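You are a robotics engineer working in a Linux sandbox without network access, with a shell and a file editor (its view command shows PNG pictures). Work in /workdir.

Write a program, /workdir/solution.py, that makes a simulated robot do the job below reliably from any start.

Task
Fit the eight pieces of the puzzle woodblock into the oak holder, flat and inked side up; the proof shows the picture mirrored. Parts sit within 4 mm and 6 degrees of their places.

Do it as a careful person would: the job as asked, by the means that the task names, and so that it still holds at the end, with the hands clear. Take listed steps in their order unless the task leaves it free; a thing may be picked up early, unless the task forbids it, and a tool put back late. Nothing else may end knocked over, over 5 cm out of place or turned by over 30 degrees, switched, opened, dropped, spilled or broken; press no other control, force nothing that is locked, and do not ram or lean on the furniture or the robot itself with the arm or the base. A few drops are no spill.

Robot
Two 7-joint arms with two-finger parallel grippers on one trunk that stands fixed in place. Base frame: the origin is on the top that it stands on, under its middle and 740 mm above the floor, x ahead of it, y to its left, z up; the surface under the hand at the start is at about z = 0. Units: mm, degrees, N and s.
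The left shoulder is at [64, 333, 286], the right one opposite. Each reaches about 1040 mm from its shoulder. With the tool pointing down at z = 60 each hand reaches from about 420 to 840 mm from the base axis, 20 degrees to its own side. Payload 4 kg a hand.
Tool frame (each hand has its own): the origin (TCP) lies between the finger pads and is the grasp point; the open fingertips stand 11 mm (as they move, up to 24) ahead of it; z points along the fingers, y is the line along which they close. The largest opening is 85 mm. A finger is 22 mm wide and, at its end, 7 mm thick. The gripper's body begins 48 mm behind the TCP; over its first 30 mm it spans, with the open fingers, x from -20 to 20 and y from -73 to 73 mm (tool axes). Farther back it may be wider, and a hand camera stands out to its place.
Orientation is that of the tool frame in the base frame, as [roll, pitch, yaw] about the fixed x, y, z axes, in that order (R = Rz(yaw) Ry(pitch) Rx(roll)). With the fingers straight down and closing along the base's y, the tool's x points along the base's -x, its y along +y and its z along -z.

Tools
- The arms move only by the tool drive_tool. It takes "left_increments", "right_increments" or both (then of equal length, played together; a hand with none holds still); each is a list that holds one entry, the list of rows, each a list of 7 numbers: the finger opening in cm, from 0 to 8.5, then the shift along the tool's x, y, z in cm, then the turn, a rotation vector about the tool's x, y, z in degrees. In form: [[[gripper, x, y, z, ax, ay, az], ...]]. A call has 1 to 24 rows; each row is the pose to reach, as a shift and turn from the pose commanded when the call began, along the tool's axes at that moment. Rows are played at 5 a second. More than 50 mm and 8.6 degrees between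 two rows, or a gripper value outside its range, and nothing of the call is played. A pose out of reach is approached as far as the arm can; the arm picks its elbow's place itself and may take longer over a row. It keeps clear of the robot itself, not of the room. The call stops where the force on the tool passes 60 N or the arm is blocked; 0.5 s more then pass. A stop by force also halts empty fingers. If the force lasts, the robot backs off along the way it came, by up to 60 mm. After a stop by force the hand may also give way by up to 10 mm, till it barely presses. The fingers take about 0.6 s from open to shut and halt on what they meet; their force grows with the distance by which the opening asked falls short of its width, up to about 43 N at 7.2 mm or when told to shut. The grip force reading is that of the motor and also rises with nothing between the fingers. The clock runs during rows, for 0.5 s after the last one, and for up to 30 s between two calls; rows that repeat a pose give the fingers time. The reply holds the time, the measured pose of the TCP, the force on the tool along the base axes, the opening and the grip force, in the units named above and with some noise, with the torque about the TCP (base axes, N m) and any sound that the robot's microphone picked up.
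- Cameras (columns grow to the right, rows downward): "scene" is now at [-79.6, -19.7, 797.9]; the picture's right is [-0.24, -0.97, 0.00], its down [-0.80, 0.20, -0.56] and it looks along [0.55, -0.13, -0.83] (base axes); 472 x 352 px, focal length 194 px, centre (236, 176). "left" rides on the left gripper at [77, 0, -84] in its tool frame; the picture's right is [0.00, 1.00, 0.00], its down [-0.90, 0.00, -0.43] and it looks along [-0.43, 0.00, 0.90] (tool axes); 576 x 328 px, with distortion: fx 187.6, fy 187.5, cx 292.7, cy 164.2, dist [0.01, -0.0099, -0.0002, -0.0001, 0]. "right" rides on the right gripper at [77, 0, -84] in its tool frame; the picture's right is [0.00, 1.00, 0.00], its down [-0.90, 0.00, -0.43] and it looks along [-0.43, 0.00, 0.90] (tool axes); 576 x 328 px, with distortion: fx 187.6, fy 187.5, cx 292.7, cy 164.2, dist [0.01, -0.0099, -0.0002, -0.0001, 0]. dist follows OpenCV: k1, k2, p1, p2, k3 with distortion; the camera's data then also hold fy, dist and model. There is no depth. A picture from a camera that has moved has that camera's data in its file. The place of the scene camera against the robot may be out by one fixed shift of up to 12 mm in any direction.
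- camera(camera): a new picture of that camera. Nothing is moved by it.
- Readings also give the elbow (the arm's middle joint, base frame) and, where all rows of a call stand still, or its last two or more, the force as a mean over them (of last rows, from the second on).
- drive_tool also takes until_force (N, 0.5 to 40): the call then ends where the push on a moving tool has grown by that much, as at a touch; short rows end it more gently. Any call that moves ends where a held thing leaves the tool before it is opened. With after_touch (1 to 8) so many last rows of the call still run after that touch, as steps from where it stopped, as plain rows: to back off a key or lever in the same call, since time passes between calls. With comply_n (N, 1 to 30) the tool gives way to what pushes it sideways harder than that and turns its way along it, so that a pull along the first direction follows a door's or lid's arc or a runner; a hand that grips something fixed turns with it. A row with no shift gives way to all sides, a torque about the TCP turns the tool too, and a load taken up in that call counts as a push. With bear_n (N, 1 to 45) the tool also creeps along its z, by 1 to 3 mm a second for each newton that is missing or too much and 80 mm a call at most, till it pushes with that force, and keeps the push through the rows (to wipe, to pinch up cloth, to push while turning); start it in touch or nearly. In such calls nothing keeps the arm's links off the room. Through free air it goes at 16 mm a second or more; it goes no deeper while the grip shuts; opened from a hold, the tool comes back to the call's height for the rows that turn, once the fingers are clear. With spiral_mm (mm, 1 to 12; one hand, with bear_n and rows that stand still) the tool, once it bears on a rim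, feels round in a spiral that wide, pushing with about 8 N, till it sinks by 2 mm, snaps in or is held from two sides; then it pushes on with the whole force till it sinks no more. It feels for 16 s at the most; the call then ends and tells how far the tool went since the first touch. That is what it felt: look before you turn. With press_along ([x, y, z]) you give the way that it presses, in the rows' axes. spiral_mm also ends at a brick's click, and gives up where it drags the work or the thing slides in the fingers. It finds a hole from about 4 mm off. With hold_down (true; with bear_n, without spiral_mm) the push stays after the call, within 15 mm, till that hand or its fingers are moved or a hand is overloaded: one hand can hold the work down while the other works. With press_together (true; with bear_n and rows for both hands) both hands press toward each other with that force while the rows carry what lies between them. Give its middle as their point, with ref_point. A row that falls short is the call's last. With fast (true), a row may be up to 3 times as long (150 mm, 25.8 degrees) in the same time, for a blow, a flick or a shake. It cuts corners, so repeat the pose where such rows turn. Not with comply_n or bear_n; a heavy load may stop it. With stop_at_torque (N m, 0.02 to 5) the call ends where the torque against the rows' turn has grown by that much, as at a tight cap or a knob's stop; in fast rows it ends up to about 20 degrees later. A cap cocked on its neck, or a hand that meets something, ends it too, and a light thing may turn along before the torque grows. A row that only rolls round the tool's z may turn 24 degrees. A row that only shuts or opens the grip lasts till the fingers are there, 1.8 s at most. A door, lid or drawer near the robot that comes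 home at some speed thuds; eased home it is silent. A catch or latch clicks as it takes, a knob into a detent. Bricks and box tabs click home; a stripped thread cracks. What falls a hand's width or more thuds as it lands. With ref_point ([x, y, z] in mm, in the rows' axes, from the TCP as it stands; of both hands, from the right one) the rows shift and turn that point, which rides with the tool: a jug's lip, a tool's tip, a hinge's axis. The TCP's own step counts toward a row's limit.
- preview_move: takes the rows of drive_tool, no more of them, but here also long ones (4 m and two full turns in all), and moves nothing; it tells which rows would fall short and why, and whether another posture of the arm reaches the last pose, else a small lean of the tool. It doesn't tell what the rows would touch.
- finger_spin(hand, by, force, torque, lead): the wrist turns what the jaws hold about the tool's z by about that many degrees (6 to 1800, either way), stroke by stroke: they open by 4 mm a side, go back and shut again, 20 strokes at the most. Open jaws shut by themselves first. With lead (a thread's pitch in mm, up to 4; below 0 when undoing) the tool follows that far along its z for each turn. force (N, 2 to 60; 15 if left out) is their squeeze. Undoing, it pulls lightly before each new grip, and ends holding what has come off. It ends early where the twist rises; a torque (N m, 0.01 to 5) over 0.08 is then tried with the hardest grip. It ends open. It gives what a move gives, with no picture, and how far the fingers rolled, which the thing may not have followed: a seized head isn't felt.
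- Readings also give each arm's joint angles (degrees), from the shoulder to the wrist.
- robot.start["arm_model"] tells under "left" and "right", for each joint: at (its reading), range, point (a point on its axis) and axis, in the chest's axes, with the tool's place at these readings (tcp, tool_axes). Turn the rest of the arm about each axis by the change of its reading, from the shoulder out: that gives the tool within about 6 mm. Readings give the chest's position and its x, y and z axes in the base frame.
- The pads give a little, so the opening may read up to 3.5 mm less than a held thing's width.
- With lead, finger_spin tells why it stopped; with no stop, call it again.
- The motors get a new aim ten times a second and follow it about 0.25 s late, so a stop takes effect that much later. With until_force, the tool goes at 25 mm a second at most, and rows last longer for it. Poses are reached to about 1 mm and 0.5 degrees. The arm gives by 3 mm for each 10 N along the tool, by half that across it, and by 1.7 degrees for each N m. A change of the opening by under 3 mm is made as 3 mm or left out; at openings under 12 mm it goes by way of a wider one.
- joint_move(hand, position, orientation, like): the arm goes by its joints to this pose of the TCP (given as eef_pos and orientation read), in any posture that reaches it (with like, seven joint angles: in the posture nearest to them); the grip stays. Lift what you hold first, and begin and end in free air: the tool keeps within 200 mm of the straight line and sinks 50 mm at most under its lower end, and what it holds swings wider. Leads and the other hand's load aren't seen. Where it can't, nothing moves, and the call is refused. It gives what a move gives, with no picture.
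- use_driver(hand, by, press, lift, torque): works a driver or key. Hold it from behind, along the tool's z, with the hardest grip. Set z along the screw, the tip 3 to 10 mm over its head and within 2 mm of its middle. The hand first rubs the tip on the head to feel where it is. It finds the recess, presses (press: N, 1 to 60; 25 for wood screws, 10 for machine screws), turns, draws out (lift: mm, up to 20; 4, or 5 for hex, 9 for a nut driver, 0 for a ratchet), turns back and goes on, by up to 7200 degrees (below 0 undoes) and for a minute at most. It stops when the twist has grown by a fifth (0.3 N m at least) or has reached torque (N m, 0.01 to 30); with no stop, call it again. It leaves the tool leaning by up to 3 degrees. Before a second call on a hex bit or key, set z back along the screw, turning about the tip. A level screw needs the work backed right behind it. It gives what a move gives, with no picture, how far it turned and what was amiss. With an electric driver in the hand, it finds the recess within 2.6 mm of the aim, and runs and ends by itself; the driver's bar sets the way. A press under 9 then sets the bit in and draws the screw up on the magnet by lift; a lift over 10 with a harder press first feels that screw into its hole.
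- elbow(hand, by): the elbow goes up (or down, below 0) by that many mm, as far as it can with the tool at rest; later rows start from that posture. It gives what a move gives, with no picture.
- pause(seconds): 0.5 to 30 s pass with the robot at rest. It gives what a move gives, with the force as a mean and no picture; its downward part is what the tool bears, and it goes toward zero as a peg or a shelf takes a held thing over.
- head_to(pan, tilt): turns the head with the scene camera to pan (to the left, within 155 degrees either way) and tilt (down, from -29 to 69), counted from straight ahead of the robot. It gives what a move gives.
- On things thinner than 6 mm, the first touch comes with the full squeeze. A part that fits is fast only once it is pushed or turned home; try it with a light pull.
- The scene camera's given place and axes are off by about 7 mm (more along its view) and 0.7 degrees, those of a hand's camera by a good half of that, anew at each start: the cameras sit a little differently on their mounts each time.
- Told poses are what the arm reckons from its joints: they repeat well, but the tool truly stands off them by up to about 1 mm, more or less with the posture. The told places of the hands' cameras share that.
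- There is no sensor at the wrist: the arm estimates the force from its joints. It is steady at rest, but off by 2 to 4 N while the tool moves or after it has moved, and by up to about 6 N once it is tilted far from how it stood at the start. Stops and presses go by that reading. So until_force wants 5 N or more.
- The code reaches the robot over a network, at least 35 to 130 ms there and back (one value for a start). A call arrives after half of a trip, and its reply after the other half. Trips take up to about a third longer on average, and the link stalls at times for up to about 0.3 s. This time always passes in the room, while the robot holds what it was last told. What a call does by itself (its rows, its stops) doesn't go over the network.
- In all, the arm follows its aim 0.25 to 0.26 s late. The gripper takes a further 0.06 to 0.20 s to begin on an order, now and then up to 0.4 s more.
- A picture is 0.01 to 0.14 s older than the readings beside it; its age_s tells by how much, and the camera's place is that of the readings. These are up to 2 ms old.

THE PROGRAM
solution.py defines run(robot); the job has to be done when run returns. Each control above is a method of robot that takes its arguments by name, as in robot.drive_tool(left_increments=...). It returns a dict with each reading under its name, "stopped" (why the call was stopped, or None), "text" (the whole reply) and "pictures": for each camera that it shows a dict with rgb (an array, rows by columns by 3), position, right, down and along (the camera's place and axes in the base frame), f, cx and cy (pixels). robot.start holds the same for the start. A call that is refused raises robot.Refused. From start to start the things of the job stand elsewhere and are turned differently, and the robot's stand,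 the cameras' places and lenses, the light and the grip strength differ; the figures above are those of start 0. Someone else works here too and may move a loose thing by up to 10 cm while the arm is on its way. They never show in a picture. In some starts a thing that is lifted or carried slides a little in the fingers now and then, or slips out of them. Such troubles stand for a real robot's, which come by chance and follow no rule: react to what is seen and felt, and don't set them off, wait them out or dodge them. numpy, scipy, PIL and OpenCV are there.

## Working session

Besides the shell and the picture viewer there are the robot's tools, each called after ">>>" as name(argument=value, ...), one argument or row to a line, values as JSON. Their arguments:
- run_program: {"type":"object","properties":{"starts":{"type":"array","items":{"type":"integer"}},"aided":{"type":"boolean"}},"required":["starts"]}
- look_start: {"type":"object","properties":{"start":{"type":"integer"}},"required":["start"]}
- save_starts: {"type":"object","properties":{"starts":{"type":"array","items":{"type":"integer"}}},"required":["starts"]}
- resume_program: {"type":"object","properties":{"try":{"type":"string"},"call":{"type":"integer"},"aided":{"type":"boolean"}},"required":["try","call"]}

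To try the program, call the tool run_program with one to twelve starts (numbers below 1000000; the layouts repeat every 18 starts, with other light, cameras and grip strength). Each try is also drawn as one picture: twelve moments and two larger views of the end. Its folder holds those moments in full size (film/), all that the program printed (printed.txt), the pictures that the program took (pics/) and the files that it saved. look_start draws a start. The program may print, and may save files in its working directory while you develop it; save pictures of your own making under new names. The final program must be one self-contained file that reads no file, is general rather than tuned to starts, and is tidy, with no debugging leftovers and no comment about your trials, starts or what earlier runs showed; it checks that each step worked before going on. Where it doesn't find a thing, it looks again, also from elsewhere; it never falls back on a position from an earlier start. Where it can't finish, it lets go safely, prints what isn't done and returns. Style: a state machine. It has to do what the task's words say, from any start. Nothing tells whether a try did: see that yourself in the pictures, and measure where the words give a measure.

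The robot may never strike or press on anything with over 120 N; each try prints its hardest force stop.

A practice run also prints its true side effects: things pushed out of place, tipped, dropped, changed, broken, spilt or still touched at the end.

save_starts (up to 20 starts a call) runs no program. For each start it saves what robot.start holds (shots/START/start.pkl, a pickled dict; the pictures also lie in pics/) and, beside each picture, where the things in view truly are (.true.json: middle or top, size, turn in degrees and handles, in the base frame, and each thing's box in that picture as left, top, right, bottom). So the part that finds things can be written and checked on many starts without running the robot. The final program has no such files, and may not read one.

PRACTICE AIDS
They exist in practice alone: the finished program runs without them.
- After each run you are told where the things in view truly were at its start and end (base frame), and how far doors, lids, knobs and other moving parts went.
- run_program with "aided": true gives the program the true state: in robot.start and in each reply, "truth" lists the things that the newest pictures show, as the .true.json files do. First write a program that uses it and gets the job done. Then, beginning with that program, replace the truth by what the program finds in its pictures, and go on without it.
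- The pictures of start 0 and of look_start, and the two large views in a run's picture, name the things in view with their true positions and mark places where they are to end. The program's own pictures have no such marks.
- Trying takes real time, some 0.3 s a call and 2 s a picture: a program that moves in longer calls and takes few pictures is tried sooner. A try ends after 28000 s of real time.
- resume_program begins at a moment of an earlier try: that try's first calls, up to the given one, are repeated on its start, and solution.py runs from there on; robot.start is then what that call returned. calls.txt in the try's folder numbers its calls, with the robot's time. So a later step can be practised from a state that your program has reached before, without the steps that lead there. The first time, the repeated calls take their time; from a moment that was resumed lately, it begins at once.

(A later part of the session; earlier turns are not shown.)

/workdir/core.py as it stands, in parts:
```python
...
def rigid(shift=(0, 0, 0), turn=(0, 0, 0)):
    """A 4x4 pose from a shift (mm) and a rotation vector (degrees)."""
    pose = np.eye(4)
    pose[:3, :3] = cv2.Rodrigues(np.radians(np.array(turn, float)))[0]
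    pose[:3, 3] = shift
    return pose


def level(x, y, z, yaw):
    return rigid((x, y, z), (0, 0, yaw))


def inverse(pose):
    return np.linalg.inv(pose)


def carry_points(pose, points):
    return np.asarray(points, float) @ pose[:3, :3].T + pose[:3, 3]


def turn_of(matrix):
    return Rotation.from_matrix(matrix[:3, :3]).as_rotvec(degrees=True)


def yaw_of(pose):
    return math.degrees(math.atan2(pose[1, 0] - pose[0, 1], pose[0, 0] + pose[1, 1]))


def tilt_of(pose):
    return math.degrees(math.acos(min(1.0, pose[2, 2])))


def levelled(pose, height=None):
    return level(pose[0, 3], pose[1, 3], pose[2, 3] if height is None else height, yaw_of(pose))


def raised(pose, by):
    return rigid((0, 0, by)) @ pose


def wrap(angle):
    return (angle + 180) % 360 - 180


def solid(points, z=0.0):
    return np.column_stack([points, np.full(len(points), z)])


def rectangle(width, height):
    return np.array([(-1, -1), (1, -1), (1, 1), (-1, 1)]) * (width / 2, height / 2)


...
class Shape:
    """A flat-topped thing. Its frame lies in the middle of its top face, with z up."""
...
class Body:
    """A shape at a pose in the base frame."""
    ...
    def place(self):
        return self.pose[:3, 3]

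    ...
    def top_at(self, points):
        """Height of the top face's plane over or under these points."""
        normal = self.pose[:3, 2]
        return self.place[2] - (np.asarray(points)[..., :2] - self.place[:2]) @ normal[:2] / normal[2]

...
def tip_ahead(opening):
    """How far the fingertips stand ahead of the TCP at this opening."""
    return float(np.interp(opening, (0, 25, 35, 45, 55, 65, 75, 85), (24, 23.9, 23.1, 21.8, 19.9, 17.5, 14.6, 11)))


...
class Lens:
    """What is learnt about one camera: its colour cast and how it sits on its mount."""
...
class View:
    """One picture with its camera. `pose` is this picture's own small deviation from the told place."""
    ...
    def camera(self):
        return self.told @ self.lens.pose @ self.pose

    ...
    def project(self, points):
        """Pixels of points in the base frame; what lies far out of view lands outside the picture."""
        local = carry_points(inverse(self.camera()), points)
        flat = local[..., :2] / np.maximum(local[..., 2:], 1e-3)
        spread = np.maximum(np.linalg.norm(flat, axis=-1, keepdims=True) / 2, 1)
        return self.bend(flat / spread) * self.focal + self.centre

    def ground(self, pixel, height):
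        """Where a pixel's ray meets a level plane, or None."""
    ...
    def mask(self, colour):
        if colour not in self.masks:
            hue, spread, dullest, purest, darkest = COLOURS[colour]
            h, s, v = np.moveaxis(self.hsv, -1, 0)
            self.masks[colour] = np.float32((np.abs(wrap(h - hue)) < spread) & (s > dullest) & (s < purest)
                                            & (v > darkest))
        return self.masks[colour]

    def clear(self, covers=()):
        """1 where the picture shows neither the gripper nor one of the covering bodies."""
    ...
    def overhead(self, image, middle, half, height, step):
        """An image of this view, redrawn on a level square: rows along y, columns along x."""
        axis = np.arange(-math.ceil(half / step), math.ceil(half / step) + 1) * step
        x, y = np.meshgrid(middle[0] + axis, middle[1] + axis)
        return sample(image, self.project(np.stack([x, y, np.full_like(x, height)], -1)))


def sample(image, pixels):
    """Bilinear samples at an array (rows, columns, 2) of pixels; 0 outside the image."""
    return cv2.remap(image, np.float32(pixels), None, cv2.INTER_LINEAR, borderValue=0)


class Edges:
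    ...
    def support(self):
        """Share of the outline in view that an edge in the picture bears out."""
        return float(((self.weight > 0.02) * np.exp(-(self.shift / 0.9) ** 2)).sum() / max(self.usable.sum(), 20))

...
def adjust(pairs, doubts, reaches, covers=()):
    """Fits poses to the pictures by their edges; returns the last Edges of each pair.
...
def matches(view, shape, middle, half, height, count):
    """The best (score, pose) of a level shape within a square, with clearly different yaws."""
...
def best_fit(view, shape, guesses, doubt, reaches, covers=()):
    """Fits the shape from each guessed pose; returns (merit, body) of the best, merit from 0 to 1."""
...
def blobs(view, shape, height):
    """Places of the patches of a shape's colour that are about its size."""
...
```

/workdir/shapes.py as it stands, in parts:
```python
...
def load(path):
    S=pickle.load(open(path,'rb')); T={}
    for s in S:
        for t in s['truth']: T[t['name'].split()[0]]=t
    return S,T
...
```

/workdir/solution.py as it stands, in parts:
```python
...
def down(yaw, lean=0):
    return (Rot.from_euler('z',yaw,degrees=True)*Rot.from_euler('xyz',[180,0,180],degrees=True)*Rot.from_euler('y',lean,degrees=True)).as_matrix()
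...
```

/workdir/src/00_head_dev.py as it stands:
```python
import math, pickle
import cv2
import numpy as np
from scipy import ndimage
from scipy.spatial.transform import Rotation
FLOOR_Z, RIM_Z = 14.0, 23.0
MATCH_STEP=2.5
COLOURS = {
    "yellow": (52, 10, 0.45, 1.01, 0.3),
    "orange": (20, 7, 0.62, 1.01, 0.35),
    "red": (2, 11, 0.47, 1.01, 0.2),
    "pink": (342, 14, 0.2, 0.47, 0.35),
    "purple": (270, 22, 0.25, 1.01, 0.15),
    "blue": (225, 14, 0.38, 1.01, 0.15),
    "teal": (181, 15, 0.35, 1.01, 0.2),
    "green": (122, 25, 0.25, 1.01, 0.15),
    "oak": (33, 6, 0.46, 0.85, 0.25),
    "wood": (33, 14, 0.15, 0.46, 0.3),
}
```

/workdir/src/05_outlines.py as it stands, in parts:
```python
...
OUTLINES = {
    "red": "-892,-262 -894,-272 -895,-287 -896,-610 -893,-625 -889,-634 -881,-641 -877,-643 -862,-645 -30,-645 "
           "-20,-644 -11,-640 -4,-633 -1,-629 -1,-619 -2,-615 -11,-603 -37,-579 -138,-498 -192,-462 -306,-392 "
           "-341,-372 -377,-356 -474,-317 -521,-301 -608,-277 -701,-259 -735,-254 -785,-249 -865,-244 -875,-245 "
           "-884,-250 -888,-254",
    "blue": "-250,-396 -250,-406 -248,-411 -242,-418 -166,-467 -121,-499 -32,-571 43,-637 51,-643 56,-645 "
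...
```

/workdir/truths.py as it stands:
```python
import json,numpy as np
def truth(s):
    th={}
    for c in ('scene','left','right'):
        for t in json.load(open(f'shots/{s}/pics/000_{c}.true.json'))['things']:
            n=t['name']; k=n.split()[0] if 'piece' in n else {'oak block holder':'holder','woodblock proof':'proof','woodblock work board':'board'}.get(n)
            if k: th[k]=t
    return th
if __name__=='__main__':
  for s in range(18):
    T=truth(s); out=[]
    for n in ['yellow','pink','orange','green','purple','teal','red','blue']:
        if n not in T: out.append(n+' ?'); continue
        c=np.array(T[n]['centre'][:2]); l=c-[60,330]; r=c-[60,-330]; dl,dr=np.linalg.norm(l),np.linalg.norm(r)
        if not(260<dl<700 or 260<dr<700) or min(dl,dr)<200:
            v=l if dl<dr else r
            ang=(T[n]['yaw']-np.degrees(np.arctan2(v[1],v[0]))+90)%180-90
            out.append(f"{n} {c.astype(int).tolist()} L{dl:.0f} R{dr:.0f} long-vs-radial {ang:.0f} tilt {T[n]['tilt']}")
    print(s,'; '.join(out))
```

```bash
cd /workdir; export OMP_NUM_THREADS=1; python - <<'E'
from core import *
S=pickle.load(open('runs/004_start3/shots.pkl','rb'))
ims=[S[i]['pic']['rgb'] for i in range(26,30)]
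for i in range(26,30): print(S[i]['tag'],S[i]['hand'],S[i]['pic']['position'])
cv2.imwrite('v/a.png',np.vstack([np.hstack(ims[:2]),np.hstack(ims[2:])])[...,::-1])
ims=[cv2.resize(pickle.load(open(f'shots/{s}/start.pkl','rb'))['pictures']['scene']['rgb'],None,fx=1.5,fy=1.5,interpolation=cv2.INTER_CUBIC) for s in (3,5,16,8)]
cv2.imwrite('v/b.png',np.vstack([np.hstack(ims[:2]),np.hstack(ims[2:])])[...,::-1])
for s in (0,3,5):
    st=pickle.load(open(f'shots/{s}/start.pkl','rb'))
    print(st.keys()); print(st['chest position'],st['arm_model']['left'])
E
```

```text
proof left [277.6 -89.4 271.6]
proof left [318.7 -90.3 246.2]
proof left [ 339.2 -130.4  246. ]
proof left [337.9 -49.6 246.5]
dict_keys(['stopped', 'text', 't', 'left_eef_pos', 'left_orientation', 'left_contact_force', 'left_torque', 'left_opening', 'left_gripper_force', 'left_joint angles', 'left_elbow', 'right_eef_pos', 'right_orientation', 'right_contact_force', 'right_torque', 'right_opening', 'right_gripper_force', 'right_joint angles', 'right_elbow', 'chest position', 'chest axes', 'head pan, tilt', 'pictures', 'arm_model'])
[-0.1, 0.1, 285.7] {'at': [55.64, 24.94, 10.21, 79.92, -4.43, 75.52, 134.69], 'range': [[-175.0, 175.0], [-126.0, 126.0], [-175.0, 175.0], [2.0, 145.0], [-175.0, 175.0], [-117.0, 117.0], [-175.0, 175.0]], 'point': [[60.0, 330.0, -128.3], [64.4, 333.0, 0.0], [119.8, 263.4, 190.8], [165.2, 185.8, 381.1], [302.7, 38.1, 328.6], [374.7, -34.9, 302.1], [374.6, -35.1, 134.6]], 'axis': [[0.0, 0.0, -1.0], [0.8255, 0.5643, 0.0], [0.2379, -0.348, 0.9068], [0.7218, 0.6881, 0.0747], [0.6816, -0.6878, -0.2498], [0.7103, 0.7039, -0.0001], [0.0001, -0.0002, -1.0]], 'slides': [False, False, False, False, False, False, False], 'tcp': [374.7, -35.1, -7.4], 'tool_axes': [[-1.0, -0.0008, -0.0001], [-0.0008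, 1.0, -0.0002], [0.0001, -0.0002, -1.0]]}
dict_keys(['stopped', 'text', 't', 'left_eef_pos', 'left_orientation', 'left_contact_force', 'left_torque', 'left_opening', 'left_gripper_force', 'left_joint angles', 'left_elbow', 'right_eef_pos', 'right_orientation', 'right_contact_force', 'right_torque', 'right_opening', 'right_gripper_force', 'right_joint angles', 'right_elbow', 'chest position', 'chest axes', 'head pan, tilt', 'pictures', 'arm_model'])
[0.1, -0.0, 285.9] {'at': [14.89, 35.37, -26.47, 61.31, 15.01, 86.42, 141.98], 'range': [[-175.0, 175.0], [-126.0, 126.0], [-175.0, 175.0], [2.0, 145.0], [-175.0, 175.0], [-117.0, 117.0], [-175.0, 175.0]], 'point': [[60.0, 330.0, -128.3], [61.4, 335.2, 0.0], [180.7, 310.1, 171.6], [294.7, 273.9, 344.8], [455.0, 141.0, 333.3], [538.3, 75.9, 326.6], [538.1, 75.9, 159.2]], 'axis': [[0.0, 0.0, -1.0], [0.257, 0.9664, 0.0], [0.5594, -0.1487, 0.8155], [0.5812, 0.7718, -0.258], [0.787, -0.6138, -0.0631], [0.615, 0.7885, 0.0006], [-0.0002, 0.0009, -1.0]], 'slides': [False, False, False, False, False, False, False], 'tcp': [538.1, 76.0, 17.1], 'tool_axes': [[-1.0, -0.0012, 0.0002], [-0.0012, 1.0, 0.0009], [-0.0002, 0.0009, -1.0]]}
dict_keys(['stopped', 'text', 't', 'left_eef_pos', 'left_orientation', 'left_contact_force', 'left_torque', 'left_opening', 'left_gripper_force', 'left_joint angles', 'left_elbow', 'right_eef_pos', 'right_orientation', 'right_contact_force', 'right_torque', 'right_opening', 'right_gripper_force', 'right_joint angles', 'right_elbow', 'chest position', 'chest axes', 'head pan, tilt', 'pictures', 'arm_model'])
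[-0.1, -0.0, 285.8] {'at': [-36.64, 30.11, -83.44, 97.8, 30.39, 80.0, 128.36], 'range': [[-175.0, 175.0], [-126.0, 126.0], [-175.0, 175.0], [2.0, 145.0], [-175.0, 175.0], [-117.0, 117.0], [-175.0, 175.0]], 'point': [[60.0, 330.0, -128.3], [56.8, 334.3, 0.0], [137.7, 402.4, 182.0], [218.4, 461.5, 367.2], [341.8, 296.8, 334.1], [406.5, 214.9, 315.6], [406.2, 214.8, 148.2]], 'axis': [[0.0, 0.0, -1.0], [-0.5968, 0.8024, 0.0], [0.4025, 0.2994, 0.8651], [0.6214, 0.6046, -0.4983], [0.6113, -0.772, -0.1742], [0.7839, 0.6209, -0.0003], [-0.0006, 0.0003, -1.0]], 'slides': [False, False, False, False, False, False, False], 'tcp': [406.1, 214.9, 6.1], 'tool_axes': [[-1.0, -0.0004, 0.0006], [-0.0004, 1.0, 0.0003], [-0.0006, 0.0003, -1.0]]}
```

View /workdir/v/a.png

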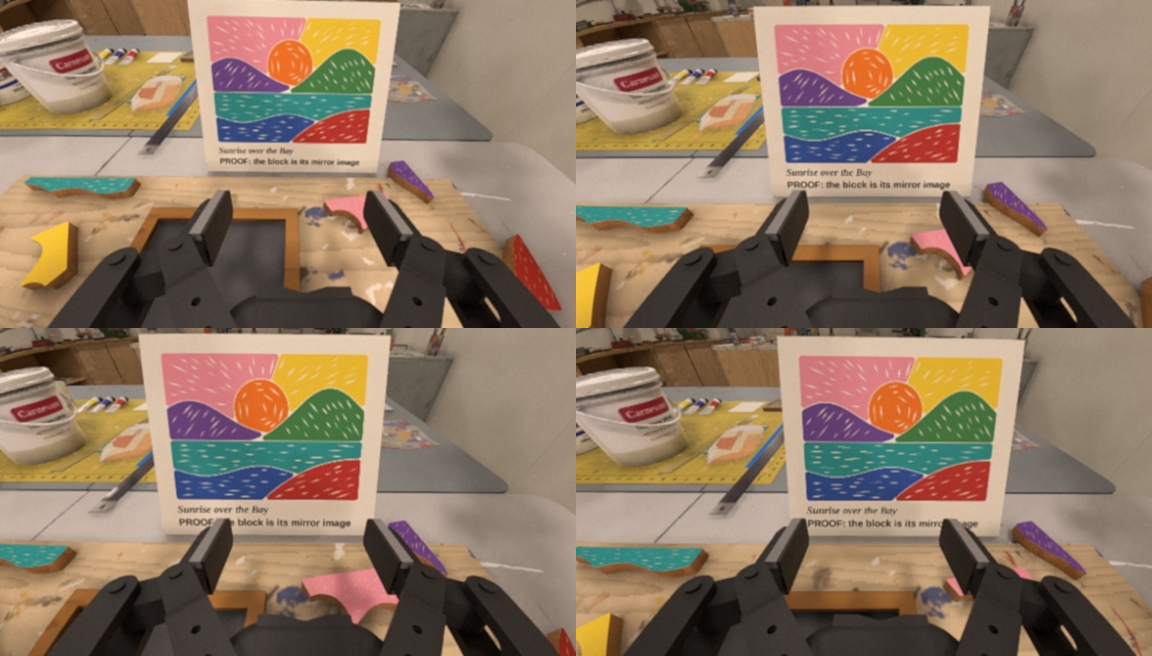

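View /workdir/v/b.png

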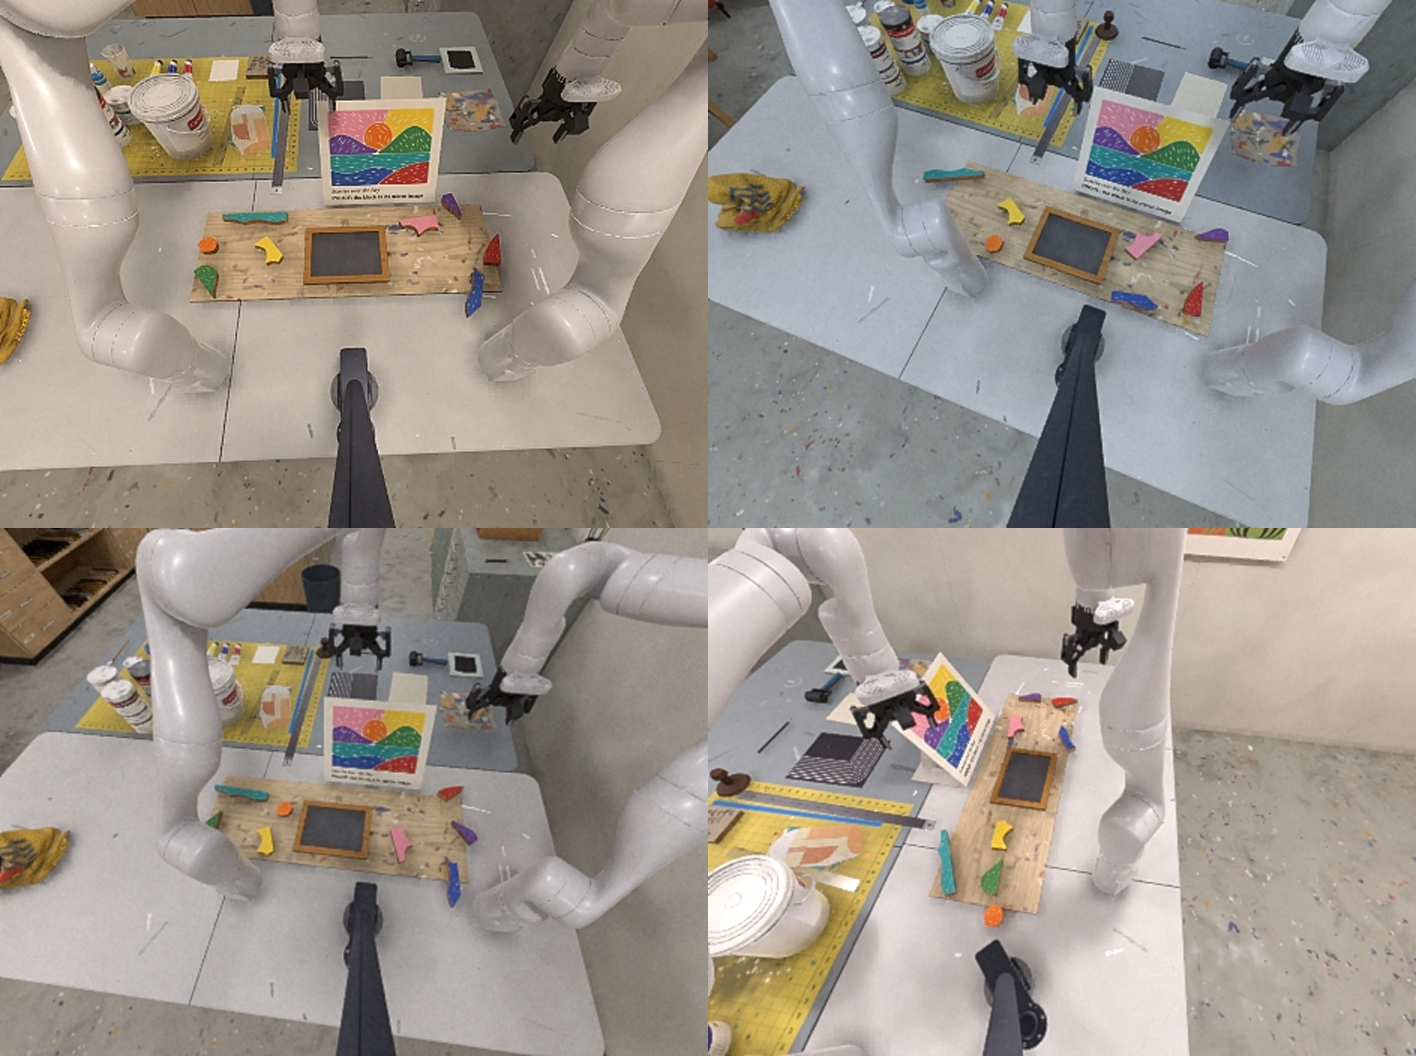

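```bash
cd /workdir; export OMP_NUM_THREADS=1; python - <<'E'
from core import *
from scipy.optimize import least_squares
S=pickle.load(open('runs/004_start3/shots.pkl','rb')); _,corr=pickle.load(open('shapes.pkl','rb'))
L=Lens(S[26]['pic']['rgb']); L.pose=rigid(corr[0,'left'][:3],corr[0,'left'][3:])
V=[View(S[i]['pic'],L) for i in range(26,30)]
off=np.array([(0,0),(576,0),(0,328),(576,328)])
pts={'pic TL':[(207,15),(774,23),(160,353),(798,354)],'pic TR':[(381,16),(969,25),(364,355),(1003,357)],'pic BL':[(217,143),(785,163),(176,499),(807,500)],'pic BR':[(367,144),(958,163),(353,500),(986,501)],
'card TL':[None,(753,5),(138,334),(777,336)],'card TR':[None,(991,5),(387,335),(1025,339)],'card BL':[(206,171),(774,195),(163,535),(796,535)],'card BR':[(376,171),(970,196),(366,536),(997,537)]}
for k,p in pts.items():
    r=least_squares(lambda x:np.concatenate([v.project(x[None])[0]-(np.array(q)-o) for v,q,o in zip(V,p,off) if q]),[600,-90,100.])
    print(k,np.round(r.x),np.abs(r.fun).max().round(1))
# wall / table edges from the scene camera
for s,px in ((3,[(660,430),(690,520),(580,180),(510,110)]),(5,[(1310-708,160),(1327-708,240),(1375-708,470)]),(8,[(1000-708,660-528),(1200-708,730-528),(1400-708,760-528)])):
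    st=pickle.load(open(f'shots/{s}/start.pkl','rb')); p=st['pictures']['scene']; v=View(p,Lens(p['rgb']))
    for q in px: print(s,q,np.round(v.ground(np.array(q)/1.5,0)),np.round(v.ground(np.array(q)/1.5,-740)))
for s,q in ((3,(353,349)),(5,(1095-708,307)),(16,(366,884-528)),(8,(987-708,946-528))):
    st=pickle.load(open(f'shots/{s}/start.pkl','rb')); p=st['pictures']['scene']; v=View(p,Lens(p['rgb']))
    print('bracket',s,p['position'],[np.round(v.ground(np.array(q)/1.5,z)) for z in (0,200,400)])
for s in range(18):
    st=pickle.load(open(f'shots/{s}/start.pkl','rb')); print(s,st['left_eef_pos'],st['right_eef_pos'],st['left_elbow'],st['right_elbow'],st['left_joint angles'][6],st['right_joint angles'][6],st['head pan, tilt'])
E
```

```text
pic TL [635.  43. 222.] 1.1
pic TR [ 628. -219.  222.] 2.8
pic BL [540.  45.  54.] 1.2
pic BR [ 529. -217.   62.] 2.6
card TL [648.  70. 241.] 1.2
card TR [ 633. -243.  241.] 2.0
card BL [502.  60.  19.] 2.7
card BR [ 501. -238.   19.] 2.4
3 (660, 430) [-101. -654.    0.] [ -114. -1266.  -740.]
3 (690, 520) [-255. -642.    0.] [ -413. -1243.  -740.]
3 (580, 180) [ 584. -717.   -0.] [ 1216. -1389.  -740.]
3 (510, 110) [ 906. -579.    0.] [ 1839. -1121.  -740.]
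5 (602, 160) [ 763. -471.    0.] [1580. -937. -740.]
5 (619, 240) [ 498. -534.    0.] [ 1066. -1060.  -740.]
5 (667, 470) [ -30. -659.    0.] [   37. -1303.  -740.]
8 (292, 132) [1079. -552.    0.] [ 2165. -1018.  -740.]
8 (492, 202) [ 295. -923.    0.] [  653. -1733.  -740.]
8 (692, 232) [ -180. -1352.     0.] [ -262. -2560.  -740.]
bracket 3 [-87.7  -2.1 788.1] [array([89., -5.,  0.]), array([ 44.,  -4., 200.]), array([ -1.,  -3., 400.])]
bracket 5 [-100.6   21.5  781.2] [array([104.,   7.,   0.]), array([ 51.,  11., 200.]), array([ -1.,  14., 400.])]
bracket 16 [-84.3   8.7 791.5] [array([80., -5.,  0.]), array([ 38.,  -2., 200.]), array([ -3.,   2., 400.])]
bracket 8 [-92.  -48.3 798.6] [array([109.,  20.,   0.]), array([ 59.,   3., 200.]), array([  8., -14., 400.])]
0 [374.7, -35.1, 278.2] [491.7, -528.6, 277.9] [165.0, 185.9, 666.7] [249.9, -342.0, 661.0] 134.7 -141.0 [-13.7, 55.7]
1 [452.9, 83.7, 329.0] [451.0, -303.4, 298.4] [214.0, 285.8, 675.1] [227.0, -524.0, 619.9] 140.8 136.4 [-0.4, 59.1]
2 [428.5, 166.2, 262.8] [422.9, -180.5, 344.1] [195.1, 344.9, 684.0] [168.0, -361.2, 690.9] 143.7 146.0 [15.4, 61.2]
3 [538.1, 76.3, 302.9] [473.9, -410.8, 265.4] [295.0, 273.7, 631.0] [214.9, -262.0, 671.1] 142.0 -148.7 [-1.7, 62.9]
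4 [424.5, 176.9, 316.2] [466.5, -278.7, 343.3] [168.9, 348.0, 692.1] [217.1, -471.2, 650.0] 147.4 143.4 [4.5, 60.8]
5 [405.9, 215.0, 292.0] [428.2, -167.0, 355.0] [218.0, 462.1, 653.2] [179.0, -357.0, 689.0] 128.4 143.9 [19.9, 68.8]
6 [453.1, 81.6, 289.1] [507.2, -356.6, 307.0] [229.1, 293.2, 670.3] [229.2, -215.0, 653.9] 138.0 -151.8 [14.6, 68.8]
7 [463.1, 432.3, 336.6] [453.7, -78.0, 341.5] [213.0, 242.1, 667.9] [209.1, -275.1, 675.0] -141.6 142.4 [22.2, 66.0]
8 [453.0, -77.9, 331.1] [414.5, -506.2, 344.2] [236.1, 147.9, 622.0] [168.1, -314.0, 692.0] 135.0 -140.9 [-35.4, 55.2]
9 [459.7, 425.6, 292.2] [376.2, -7.9, 308.6] [210.0, 248.1, 670.0] [166.0, -233.1, 681.8] -143.3 134.3 [24.1, 68.8]
10 [542.9, 23.1, 305.0] [471.3, -338.5, 262.3] [300.9, 224.9, 614.0] [197.9, -216.0, 667.0] 141.4 -154.6 [4.0, 63.5]
11 [368.6, -74.2, 347.7] [464.7, -500.6, 350.1] [181.2, 177.9, 658.9] [215.1, -308.8, 676.0] 127.9 -141.6 [-33.9, 59.9]
12 [455.3, 573.2, 319.4] [370.5, 66.1, 331.9] [221.0, 367.9, 672.9] [180.0, -184.1, 661.9] -137.7 128.6 [25.8, 62.8]
13 [436.2, 324.2, 300.3] [451.8, -88.9, 255.1] [205.9, 538.9, 621.1] [234.9, -293.9, 667.0] 137.9 137.9 [10.5, 66.3]
14 [424.4, 177.1, 283.2] [435.3, -148.1, 297.2] [185.9, 360.0, 686.0] [202.0, -345.0, 681.9] 143.8 141.0 [9.1, 56.8]
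15 [453.7, 462.1, 291.2] [376.3, -6.9, 246.1] [184.8, 324.0, 688.0] [181.0, -223.1, 674.0] -151.6 133.5 [27.6, 51.8]
16 [538.9, 69.0, 353.3] [472.3, -270.5, 278.1] [285.0, 252.2, 633.0] [237.2, -473.9, 639.1] 145.4 140.0 [6.6, 60.3]
17 [374.2, -37.5, 265.5] [433.5, -615.1, 263.3] [201.9, 211.0, 664.0] [212.9, -412.1, 669.1] 126.2 -136.1 [-18.4, 51.3]
```

```bash
cd /workdir; export OMP_NUM_THREADS=1; cat > src/00_head.py <<'E'
"""Fits the eight pieces of the puzzle woodblock into the oak holder.

The head camera finds the holder, the work board, the proof and, roughly, the pieces. The hand
cameras fit the known outlines to the edges in their pictures, which gives each piece's pose on
the board, in the fingers and in the holder. Pieces go in with the most room there is and are
then slid outward against their neighbours, so that the last one has all the slack to itself.
"""

import itertools
import math
from enum import Enum, auto

import cv2
import numpy as np
from scipy import ndimage, optimize
from scipy.spatial.transform import Rotation

# Heights above the table and sizes, in mm.
BOARD_Z, FLOOR_Z, RIM_Z, THICKNESS = 9.0, 14.0, 23.0, 18.0
SEATED_Z = FLOOR_Z + THICKNESS
HOLDER_SIZE, OPENING_SIZE = (216, 166), (181, 131)
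MATCH_STEP = 2.5

# Hue, its spread, least and most saturation, least brightness.
COLOURS = {
    "yellow": (52, 10, 0.45, 1.01, 0.3),
    "orange": (20, 7, 0.62, 1.01, 0.35),
    "red": (2, 11, 0.47, 1.01, 0.2),
    "pink": (342, 14, 0.2, 0.47, 0.35),
    "purple": (270, 22, 0.25, 1.01, 0.15),
    "blue": (225, 14, 0.38, 1.01, 0.15),
    "teal": (181, 15, 0.35, 1.01, 0.2),
    "green": (122, 25, 0.25, 1.01, 0.15),
    "oak": (33, 6, 0.46, 0.85, 0.25),
    "wood": (33, 14, 0.15, 0.46, 0.3),
}

E
cat > src/30_scene.py <<'E'


# ------------------------------------------------------------ the workplace

PIECES = {colour: Shape(colour, np.array([pair.split(",") for pair in text.split()], float) / 10, THICKNESS)
          for colour, text in OUTLINES.items()}
HOLDER = Shape("oak", rectangle(*HOLDER_SIZE), RIM_Z - BOARD_Z, rectangle(*OPENING_SIZE))


class Proof:
    """The card that shows the picture mirrored and enlarged. It leans back along its y."""

    SCALE, LEAN, MIDDLE_Z, HALF_WIDTH, HEIGHT, DEPTH = 1.46, math.radians(30), 140, 160, 240, 110

    def __init__(self, pose):
        self.pose = pose

    @classmethod
    def on_card(cls, points):
        x, y = np.asarray(points, float).T
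        return np.column_stack([x, y * math.sin(cls.LEAN), cls.MIDDLE_Z + y * math.cos(cls.LEAN)])

    @classmethod
    def find(cls, view, near):
        """Searches for the place where the card's colours fit the picture; None if they fit nowhere."""
        middle, yaw, score = near[:2], 0, 0
        for half, step, turns, count in ((450, 25, range(0, 360, 20), 4), (30, 5, range(-15, 16, 5), 16)):
            axis = np.arange(-half, half + 1, step)
            places = solid(middle + np.stack(np.meshgrid(axis, axis), -1).reshape(-1, 2))
            scores = np.zeros((len(turns), len(places)))
            for (i, turn), (colour, shape) in itertools.product(enumerate(turns), PIECES.items()):
                spots = shape.interior[np.linspace(0, len(shape.interior) - 1, count).astype(int), :2] + shape.home
                spots = carry_points(level(0, 0, 0, yaw + turn), cls.on_card(spots * (-cls.SCALE, cls.SCALE)))
                scores[i] += sample(view.mask(colour), view.project(places[:, None] + spots)).mean(1) / len(PIECES)
            i, j = np.unravel_index(scores.argmax(), scores.shape)
            middle, yaw, score = places[j, :2], yaw + turns[i], scores[i, j]
        return cls(level(*middle, 0, yaw)) if score > 0.4 else None

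    def corners(self):
        return carry_points(self.pose, self.on_card(rectangle(2 * self.HALF_WIDTH, 2 * self.DEPTH)))

    def distance(self, points):
        """How far points stay outside the card and its stand."""
        x, y, z = np.moveaxis(carry_points(inverse(self.pose), points), -1, 0)
        before = (z - self.MIDDLE_Z) * math.sin(self.LEAN) - y * math.cos(self.LEAN)
        return np.max([before, np.abs(x) - self.HALF_WIDTH, z - self.HEIGHT, y - self.DEPTH], axis=0)


class Board:
    """The work board: a rectangle of bare wood round the holder."""

    def __init__(self, view, holder):
        step, half = 5, 600
        wood = view.overhead(view.mask("wood"), holder.place, half, BOARD_Z, step)
        wood = cv2.morphologyEx(np.uint8(wood > 0.5), cv2.MORPH_OPEN, np.ones((5, 5), np.uint8))
        cv2.circle(wood, (half // step, half // step), int(HOLDER.radius / step), 1, -1)
        labels = cv2.connectedComponents(wood)[1]
        cells = np.argwhere(labels == labels[half // step, half // step])[:, ::-1]
        points = cells * step - half
        points = points[np.linalg.norm(points, axis=1) > HOLDER.radius + step] + holder.place[:2]
        local = np.vstack([carry_points(inverse(holder.pose), solid(points))[:, :2], HOLDER.outline])
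        low, high = np.percentile(local, (0.3, 99.7), axis=0)
        self.pose, self.half = levelled(holder.pose @ rigid((*(low + high) / 2, 0)), BOARD_Z), (high - low) / 2

    def distance(self, points):
        """How far points lie beyond the board's edge, seen from above; negative on it."""
        return (np.abs(carry_points(inverse(self.pose), points)[..., :2]) - self.half).max(-1)

    def grid(self, step, margin):
        x, y = (np.linspace(-half, half, 1 + round(2 * half / step)) for half in np.maximum(self.half - margin, 0))
        return carry_points(self.pose, solid(np.stack(np.meshgrid(x, y), -1).reshape(-1, 2)))
E
cat > build.sh <<'E'
cd /workdir; cat src/00_head.py src/05_outlines.py src/[1-8]*.py > core.py
E
rm src/00_head_dev.py; sh build.sh
cat > t_scene.py <<'E'
from core import *
import pickle,time
from truths import truth
for s in range(18):
    st=pickle.load(open(f'shots/{s}/start.pkl','rb')); T=truth(s); p=st['pictures']['scene']; v=View(p,Lens(p['rgb'])); t0=time.time()
    m=matches(v,HOLDER,np.array([400,0.]),450,RIM_Z,2); t1=time.time()
    h=Body(HOLDER,m[0][1]); out=f"{s} holder {m[0][0]:.2f} {np.round(h.place[:2]-T['holder']['centre'][:2])} {wrap(2*(yaw_of(h.pose)-T['holder']['yaw']))/2:.0f}"
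    pr=Proof.find(v,h.place); t2=time.time()
    if pr:
        P=level(*T['proof']['centre'][:2],0,T['proof']['yaw']); D=inverse(P)@pr.pose; out+=f" proof {np.round(D[:2,3])} {yaw_of(D):.0f}"
    else: out+=' proof none'
    b=Board(v,h); D=inverse(level(*T['board']['centre'][:2],0,T['board']['yaw']))@b.pose; out+=f" board {np.round(D[:2,3])} {np.round(b.half)}"
    o=[]
    for n,sh in PIECES.items():
        bl=[q for q in blobs(v,sh,27) if b.distance(q)<130]
        o.append(n[:2]+':'+','.join(f"{np.linalg.norm(q[:2]-T[n]['centre'][:2]):.0f}" for q in bl) if n in T else '?')
    print(out,f'{t1-t0:.1f} {t2-t1:.1f}',' '.join(o))
E
python t_scene.py; df -h /workdir | tail -1; ls runs/007_start3 runs/007_start3/pics | head -30
```

```text
/dev/vda        252G  1.5G   80G   2% /
runs/007_start3:
calls.txt
film
film.png
pics
printed.txt
shots.pkl
solution.py

runs/007_start3/pics:
000_left.json
000_left.png
000_right.json
000_right.png
000_scene.json
000_scene.png
006_left.json
006_left.png
010_left.json
010_left.png
013_left.json
013_left.png
017_left.json
017_left.png
020_left.json
020_left.png
024_left.json
024_left.png
027_left.json
027_left.pngTraceback (most recent call last):
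  File "/workdir/t_scene.py", line 10, in <module>
    P=level(*T['proof']['centre'][:2],0,T['proof']['yaw']); D=inverse(P)@pr.pose; out+=f" proof {np.round(D[:2,3])} {yaw_of(D):.0f}"
             ~^^^^^^^^^
KeyError: 'proof'
```

```bash
cd /workdir; export OMP_NUM_THREADS=1; sed -i "s/P=level(\*T\['proof'\]\['centre'\]\[:2\],0,T\['proof'\]\['yaw'\])/P=level(*T['holder']['centre'][:2],0,T['holder']['yaw'])@rigid((100,260,0))/" t_scene.py; python t_scene.py
```

```text
0 holder 0.71 [-11.   8.] 0 proof [-11. -18.] -0 board [-15.  -2.] [380. 133.] 0.1 0.1 re:235,22 bl:349,11 ye:11 pi:24 or:10 gr:17 pu:25 te:437,1
1 holder 0.74 [ -5. -10.] 0 proof [  5. -20.] -0 board [13. -2.] [388. 138.] 0.1 0.1 re:234,9 bl:419,16 ye:13 pi:19 or:23 gr:10 pu:19 te:17
2 holder 0.74 [0. 5.] 0 proof [ -5. -10.] -0 board [-5.  0.] [390. 135.] 0.1 0.1 re:345,10 bl:422,4 ye:5 pi:13 or:9 gr:14 pu:9 te:10
3 holder 0.74 [-5. -2.] 0 proof [  3. -10.] -0 board [3. 0.] [390. 140.] 0.1 0.1 re:317,15 bl:463,9 ye:4 pi:14 or:8 gr:13 pu:16 te:9
4 holder 0.74 [15.  5.] 0 proof [ 0. 10.] -0 board [-5. 18.] [390. 138.] 0.1 0.1 re:25 bl:14 ye:21 pi:17 or:19 gr:36 pu:32 te:28
5 holder 0.76 [0. 8.] 0 proof [ -7. -15.] -0 board [-8.  2.] [385. 132.] 0.1 0.1 re:323,10 bl:381,12 ye:11 pi:11 or:6 gr: pu:3 te:22
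6 holder 0.79 [-5.  5.] 0 proof [-10. -20.] -0 board [-2. -5.] [388. 135.] 0.1 0.1 re:306,9 bl:417,6 ye:4 pi:14 or:8 gr:18 pu:8 te:20
7 holder 0.78 [ 0. -2.] 0 proof [  3. -15.] -0 board [20.  2.] [368. 132.] 0.1 0.1 re:288,10 bl:433,1 ye:10 pi:12 or: gr:5 pu:12 te:7
8 holder 0.75 [18. 18.] 0 proof [-1. 13.] -0 board [-6. 26.] [384. 134.] 0.1 0.1 re:359,39 bl:377,26 ye:28 pi:38 or:19 gr:20 pu:16 te:19
9 holder 0.69 [ 2. -5.] 0 proof [  5. -12.] -0 board [25.  2.] [360. 130.] 0.1 0.1 re:264,13 bl:443,7 ye:13 pi:15 or: gr:10 pu:4 te:14
10 holder 0.71 [18. 10.] 0 proof [-10.  18.] -0 board [-10.  20.] [395. 138.] 0.1 0.1 re:189,15 bl:439,16 ye:25 pi:24 or:22 gr:22 pu:29 te:34
11 holder 0.72 [ 0. 28.] 0 proof [-21.   0.] -0 board [-21.  19.] [378. 133.] 0.1 0.1 re:352,32 bl:32,453 ye:20 pi:32 or:22 gr:27 pu:40 te:35
12 holder 0.80 [15.  0.] 0 proof [0. 0.] -0 board [-2. 15.] [388. 135.] 0.1 0.1 re:365,10 bl:370,14 ye:18 pi:19 or:17 gr: pu:22 te:20
13 holder 0.76 [-15.   2.] 0 proof [ -2. -25.] -0 board [ -2. -10.] [390. 135.] 0.1 0.1 re:188,5 bl:359,13 ye:6 pi:11 or:15 gr: pu:23 te:9
14 holder 0.72 [5. 2.] 0 proof [ 3. -5.] -0 board [-2. 10.] [390. 135.] 0.1 0.1 re:204,15 bl:440,6 ye:13 pi:18 or:10 gr:18 pu:14 te:15
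15 holder 0.69 [12. -5.] 0 proof [5. 8.] -0 board [ 2. 15.] [388. 133.] 0.1 0.1 re:229,196,12 bl:430,15 ye:17 pi:28 or: gr:29 pu:14 te:28Traceback (most recent call last):
  File "/workdir/t_scene.py", line 7, in <module>
    h=Body(HOLDER,m[0][1]); out=f"{s} holder {m[0][0]:.2f} {np.round(h.place[:2]-T['holder']['centre'][:2])} {wrap(2*(yaw_of(h.pose)-T['holder']['yaw']))/2:.0f}"
                                                                                 ~^^^^^^^^^^
KeyError: 'holder'
```

```bash
cd /workdir; export OMP_NUM_THREADS=1; cat > src/40_arm.py <<'E'


# ---------------------------------------------------------------- the arms

DOWN = rigid(turn=(180, 0, 0))
PARK_Z, PARK_BEARINGS = 350, {"left": 35, "right": -25}


class Setback(Exception):
    """A step did not work out."""


def backed(tool, by):
    return tool @ rigid((0, 0, -by))


def hand_spheres(opening):
    """Spheres (x, y, z, radius) in the tool frame that cover fingers, gripper, camera and wrist."""
    half, tip = opening / 2 + 4, tip_ahead(opening)
    return np.array([(x, side * y, z, radius) for side in (1, -1) for x, y, z, radius in (
        (0, half, tip - 11, 11), (0, 55, -62, 22), (0, 0, -100, 42), (85, 25, -95, 27),
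        (0, 0, -170, 46), (0, 0, -240, 46), (0, 0, -310, 50))])


class Arm:
    """One arm. `aim` is its commanded pose, `pose` the measured one."""

    UPPER, FORE, WRIST = 420.8, 314.4, 310.0
    NEAREST, FARTHEST, MOST_TWIST, BENDS = 250, 722, 160, (8, 112)

    def __init__(self, robot, name):
        self.robot, self.name = robot, name
        model = robot.start["arm_model"][name]
        self.shoulder = np.add(robot.start["chest position"], (*model["point"][0][:2], model["point"][1][2]))
        self.sense = np.sign(model["axis"][6][2])
        self.lens = Lens(robot.start["pictures"][name]["rgb"])
        self.note(robot.start)
        self.aim, self.grip = self.pose.copy(), 85.0

    def note(self, reply):
        self.pose = rigid(reply[f"{self.name}_eef_pos"])
        self.pose[:3, :3] = Rotation.from_euler("xyz", reply[f"{self.name}_orientation"], degrees=True).as_matrix()
        self.opening = reply[f"{self.name}_opening"]
        self.twist = self.sense * reply[f"{self.name}_joint angles"][6]
        self.elbow_z = reply[f"{self.name}_elbow"][2]

    def look(self):
        return View(self.robot.camera(camera=self.name)["pictures"][self.name], self.lens, self.pose, self.opening)

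    def polar(self, point):
        x, y = point[:2] - self.shoulder[:2]
        return math.hypot(x, y), math.degrees(math.atan2(y, x))

    def upright(self, radius, bearing, height, twist):
        """The pose with the fingers down; with no twist the camera points away from the shoulder."""
        return level(*self.shoulder[:2], height, bearing) @ level(radius, 0, 0, twist) @ DOWN

    def posture(self, tool):
        """Span from shoulder to wrist, bend and twist of the wrist, and height of the raised elbow."""
        wrist = tool[:3, 3] - self.WRIST * tool[:3, 2] - self.shoulder
        span, out = np.linalg.norm(wrist), math.hypot(*wrist[:2])
        corner = (span ** 2 + self.FORE ** 2 - self.UPPER ** 2) / (2 * span * self.FORE)
        pitch = math.atan2(wrist[2], out) - math.acos(min(1.0, max(-1.0, corner)))
        x, y, z = np.array([*(wrist[:2] / out * math.cos(pitch)), math.sin(pitch)]) @ tool[:3, :3]
        elbow_z = self.shoulder[2] + wrist[2] - self.FORE * math.sin(pitch)
        return span, math.degrees(math.atan2(math.hypot(x, y), z)), math.degrees(math.atan2(y, x)), elbow_z

    def slack(self, tool):
        """How far a pose lies within the arm's limits, in mm or degrees; negative beyond them."""
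        span, bend, twist, _ = self.posture(tool)
        return min(span - self.NEAREST, self.FARTHEST - span, self.MOST_TWIST - abs(twist),
                   2 * (bend - self.BENDS[0]), self.BENDS[1] - bend)

    def within_reach(self, tool):
        """The pose, shifted toward the shoulder or away from it till it is in easy reach."""
        wrist = tool[:3, 3] - self.WRIST * tool[:3, 2] - self.shoulder
        out = math.hypot(*wrist[:2])
        wanted = np.clip(out, self.NEAREST + 20, math.sqrt((self.FARTHEST - 20) ** 2 - wrist[2] ** 2))
        return rigid((*(wrist[:2] * (wanted / out - 1)), 0)) @ tool

    def path(self, stops, step):
        """Row poses from the aim through the stops: straight, but round the shoulder and the wrist's stop."""
        def describe(tool, twist):
            radius, bearing = self.polar(tool[:3, 3])
            heading = yaw_of(tool @ DOWN)
            lean = turn_of(DOWN @ level(0, 0, 0, -heading) @ tool)
            return np.array([radius, bearing, tool[2, 3], twist + wrap(heading - bearing - twist), *lean])

        def between(a, b, t):
            _, bearing, height, twist, *lean = a + t * (b - a)
            sweep = math.radians(abs(b[1] - a[1])) + 1e-6
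            chord = a[0] * b[0] * math.sin(sweep) / (a[0] * math.sin(t * sweep) + b[0] * math.sin((1 - t) * sweep))
            return self.upright(max(chord, min(a[0], b[0], 300)), bearing, height, twist) @ rigid(turn=lean)

        marks = [describe(self.aim, self.twist)] + [describe(stop, self.posture(stop)[2]) for stop in stops]
        poses, times = [], np.linspace(0, 1, 25)
        for a, b in zip(marks, marks[1:]):
            dense = [between(a, b, t) for t in times]
            steps = [inverse(p) @ q for p, q in zip(dense, dense[1:])]
            effort = np.cumsum([0] + [max(np.linalg.norm(s[:3, 3]) / step, np.linalg.norm(turn_of(s)) / 7.5, 1e-6)
                                      for s in steps])
            rows = np.linspace(0, effort[-1], math.ceil(effort[-1]) + 1)[1:]
            poses += [between(a, b, t) for t in np.interp(rows, effort, times)]
        return poses

    def drive(self, poses, **options):
        """Plays the poses as rows; returns why the arm stopped early, or None."""
        for first in range(0, len(poses), 23):
            part = poses[first:first + 23]
            rows = [[float(value) for value in (self.grip / 10, *shift[:3, 3] / 10, *turn_of(shift))]
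                    for shift in inverse(self.aim) @ np.array(part)]
            reply = self.robot.drive_tool(**{f"{self.name}_increments": [rows]}, **options)
            self.note(reply)
            if reply["stopped"]:
                self.aim = self.pose.copy()
                return reply["stopped"]
            self.aim = part[-1]
        return None

    def follow(self, poses):
        stopped = self.drive(poses + poses[-1:])
        miss = inverse(self.aim) @ self.pose
        if stopped or np.linalg.norm(miss[:3, 3]) > 5 or np.linalg.norm(turn_of(miss)) > 3:
            self.aim = self.pose.copy()
            raise Setback(f"the {self.name} arm did not get there ({stopped or 'it fell short'})")

    def line(self, goal, step):
        shift = inverse(self.aim) @ goal
        count = max(1, math.ceil(max(np.linalg.norm(shift[:3, 3]) / step, np.linalg.norm(turn_of(shift)) / 5)))
        return [self.aim @ rigid(shift[:3, 3] * t, turn_of(shift) * t) for t in np.arange(1, count + 1) / count]

    def move(self, goal, step=15):
        self.follow(self.line(goal, step))

    def feel(self, goal, force, step=4):
        """Moves in a line till something is touched; returns how many mm were left to go."""
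        start = self.aim
        if not self.drive(self.line(goal, step), until_force=force):
            return 0.0
        way = goal[:3, 3] - start[:3, 3]
        left = float((goal[:3, 3] - self.pose[:3, 3]) @ way / (way @ way))
        stop = rigid(-left * way) @ goal
        if np.linalg.norm(stop[:3, 3] - self.pose[:3, 3]) < 2 and np.linalg.norm(turn_of(inverse(stop) @ self.pose)) < 1:
            self.aim = stop
        return left * float(np.linalg.norm(way))

    def set_grip(self, opening):
        self.grip = min(85.0, opening)
        self.drive([self.aim])

    def raise_elbow(self):
        sag = self.posture(self.aim)[3] - self.elbow_z
        if sag > 20:
            self.note(self.robot.elbow(hand=self.name, by=float(sag)))

    def park_pose(self):
        return self.upright(400, PARK_BEARINGS[self.name], PARK_Z, 0)
E
cat > src/50_plan.py <<'E'


# ---------------------------------------------------------------- planning

# The order of fitting. For each piece: the way it is slid home, how deep the fingertips take it,
# and its grips as (offset from its middle along the pads, turn of the pads), the best first.
FITTING = {
    "red": ((-1, -1), 7.5, ((-20, 0), (-10, 0))),
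    "blue": ((1, -1), 7.5, ((22, 0), (-19, 0))),
    "pink": ((1, 1), 7.5, ((22, 0), (-13, 0))),
    "yellow": ((-1, 1), 7.5, ((-9, 0), (23, 0))),
    "orange": ((0, 1), 6.5, ((0, 90), (0, 19), (0, -37), (0, 78), (0, 102))),
    "green": ((0, 1), 6.5, ((-4, 0), (-12, 0))),
    "purple": ((0, 1), 6.5, ((9, 0), (18, 0))),
    "teal": ((0, 0), 6.0, ((-2, 0), (48, 0), (-39, 0))),
}
PAD_HALF, FINGER_ROOM = 11, 9
STANDOFF, CARRY_Z, HOVER_Z = 45, 44, 38


class Grasp:
    """A way to hold a piece; `tool` is the tool's pose in the piece's frame."""

    def __init__(self, shape, offset, turn, depth, flip, lean, roll, rank):
        frame = level(0, 0, 0, turn)
        local = carry_points(inverse(frame), shape.points)
        across = local[np.abs(local[:, 0] - offset) < PAD_HALF, 1]
        self.width, self.lean, self.roll = float(np.ptp(across)), lean, roll
        self.opening = self.width + 2 * FINGER_ROOM
        tips = frame @ level(offset, (across.min() + across.max()) / 2, -depth - abs(lean) / 20 - abs(roll) / 6, flip)
        self.tool = backed(tips @ DOWN @ rigid(turn=(roll, lean, 0)), tip_ahead(self.width))
        camera_beyond = inverse(self.tool)[0, 3] < -5
        self.cost = 1.5 * rank + 0.1 * abs(lean) + 0.6 * abs(roll) + camera_beyond

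    def fingers(self):
        """Points of the fingers' lower ends, from shut to open, in the tool frame."""
        ends = [(half + thick, tip_ahead(2 * half) - up) for half in (self.width / 2, self.opening / 2)
                for thick, up in ((0, 0), (3.5, 0), (7, 0), (12, 11), (12, 25))]
        return np.array([(x, side * y, z) for x in (-11, -4, 4, 11) for side in (1, -1) for y, z in ends])


GRASPS = {colour: [Grasp(PIECES[colour], offset, turn, depth, flip, lean, roll, rank)
                   for rank, (offset, turn) in enumerate(grips) for flip in (0, 180)
                   for lean in (0, -10, 10, -20, 20, -30, 30) for roll in (0, -6, 6, -12, 12)]
          for colour, (_, depth, grips) in FITTING.items()}


def home_of(shape):
    """A piece's seated pose in the holder's frame."""
    return level(*shape.home, SEATED_Z - RIM_Z, 0)


class Pocket:
    """The room left for one piece in the holder; poses are (x, y, yaw) in the holder's frame."""

    def __init__(self, shape, holder, neighbours):
        self.shape, self.home = shape, np.array([*shape.home, 0.0])
        self.neighbours = [Body(body.shape, inverse(holder.pose) @ body.pose) for body in neighbours]
        self.lever = np.array([1, 1, math.radians(shape.radius)])

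    def gaps(self, pose):
        """For each point of the outline, its gap to the holder's walls and to the nearest neighbour."""
        points = carry_points(level(pose[0], pose[1], 0, pose[2]), self.shape.points)
        walls = (np.array(OPENING_SIZE) / 2 - np.abs(points[:, :2])).min(1)
        return walls, np.min([body.distance(points) for body in self.neighbours] + [np.full(len(points), 50)], 0)

    def clearance(self, pose):
        return float(np.min(self.gaps(pose)))

    def solve(self, misfits):
        return optimize.least_squares(lambda x: misfits(self.home + x - 1), np.ones(3), diff_step=0.05).x + self.home - 1

    def entry(self):
        """The pose near its place at which the piece has the most room all round."""
        def misfits(pose):
            crowding = np.exp(np.minimum(3 - np.concatenate(self.gaps(pose)), 6))
            return np.r_[crowding, (pose - self.home) * self.lever * (0.6, 0.6, 2)]
        return self.solve(misfits)

    def seat(self, way, wall_gap):
        """The pose in which the piece, slid this way, lies against its neighbours."""
        wanted = self.home + 2.3 * np.array([*way, 0])

        def misfits(pose):
            walls, others = self.gaps(pose)
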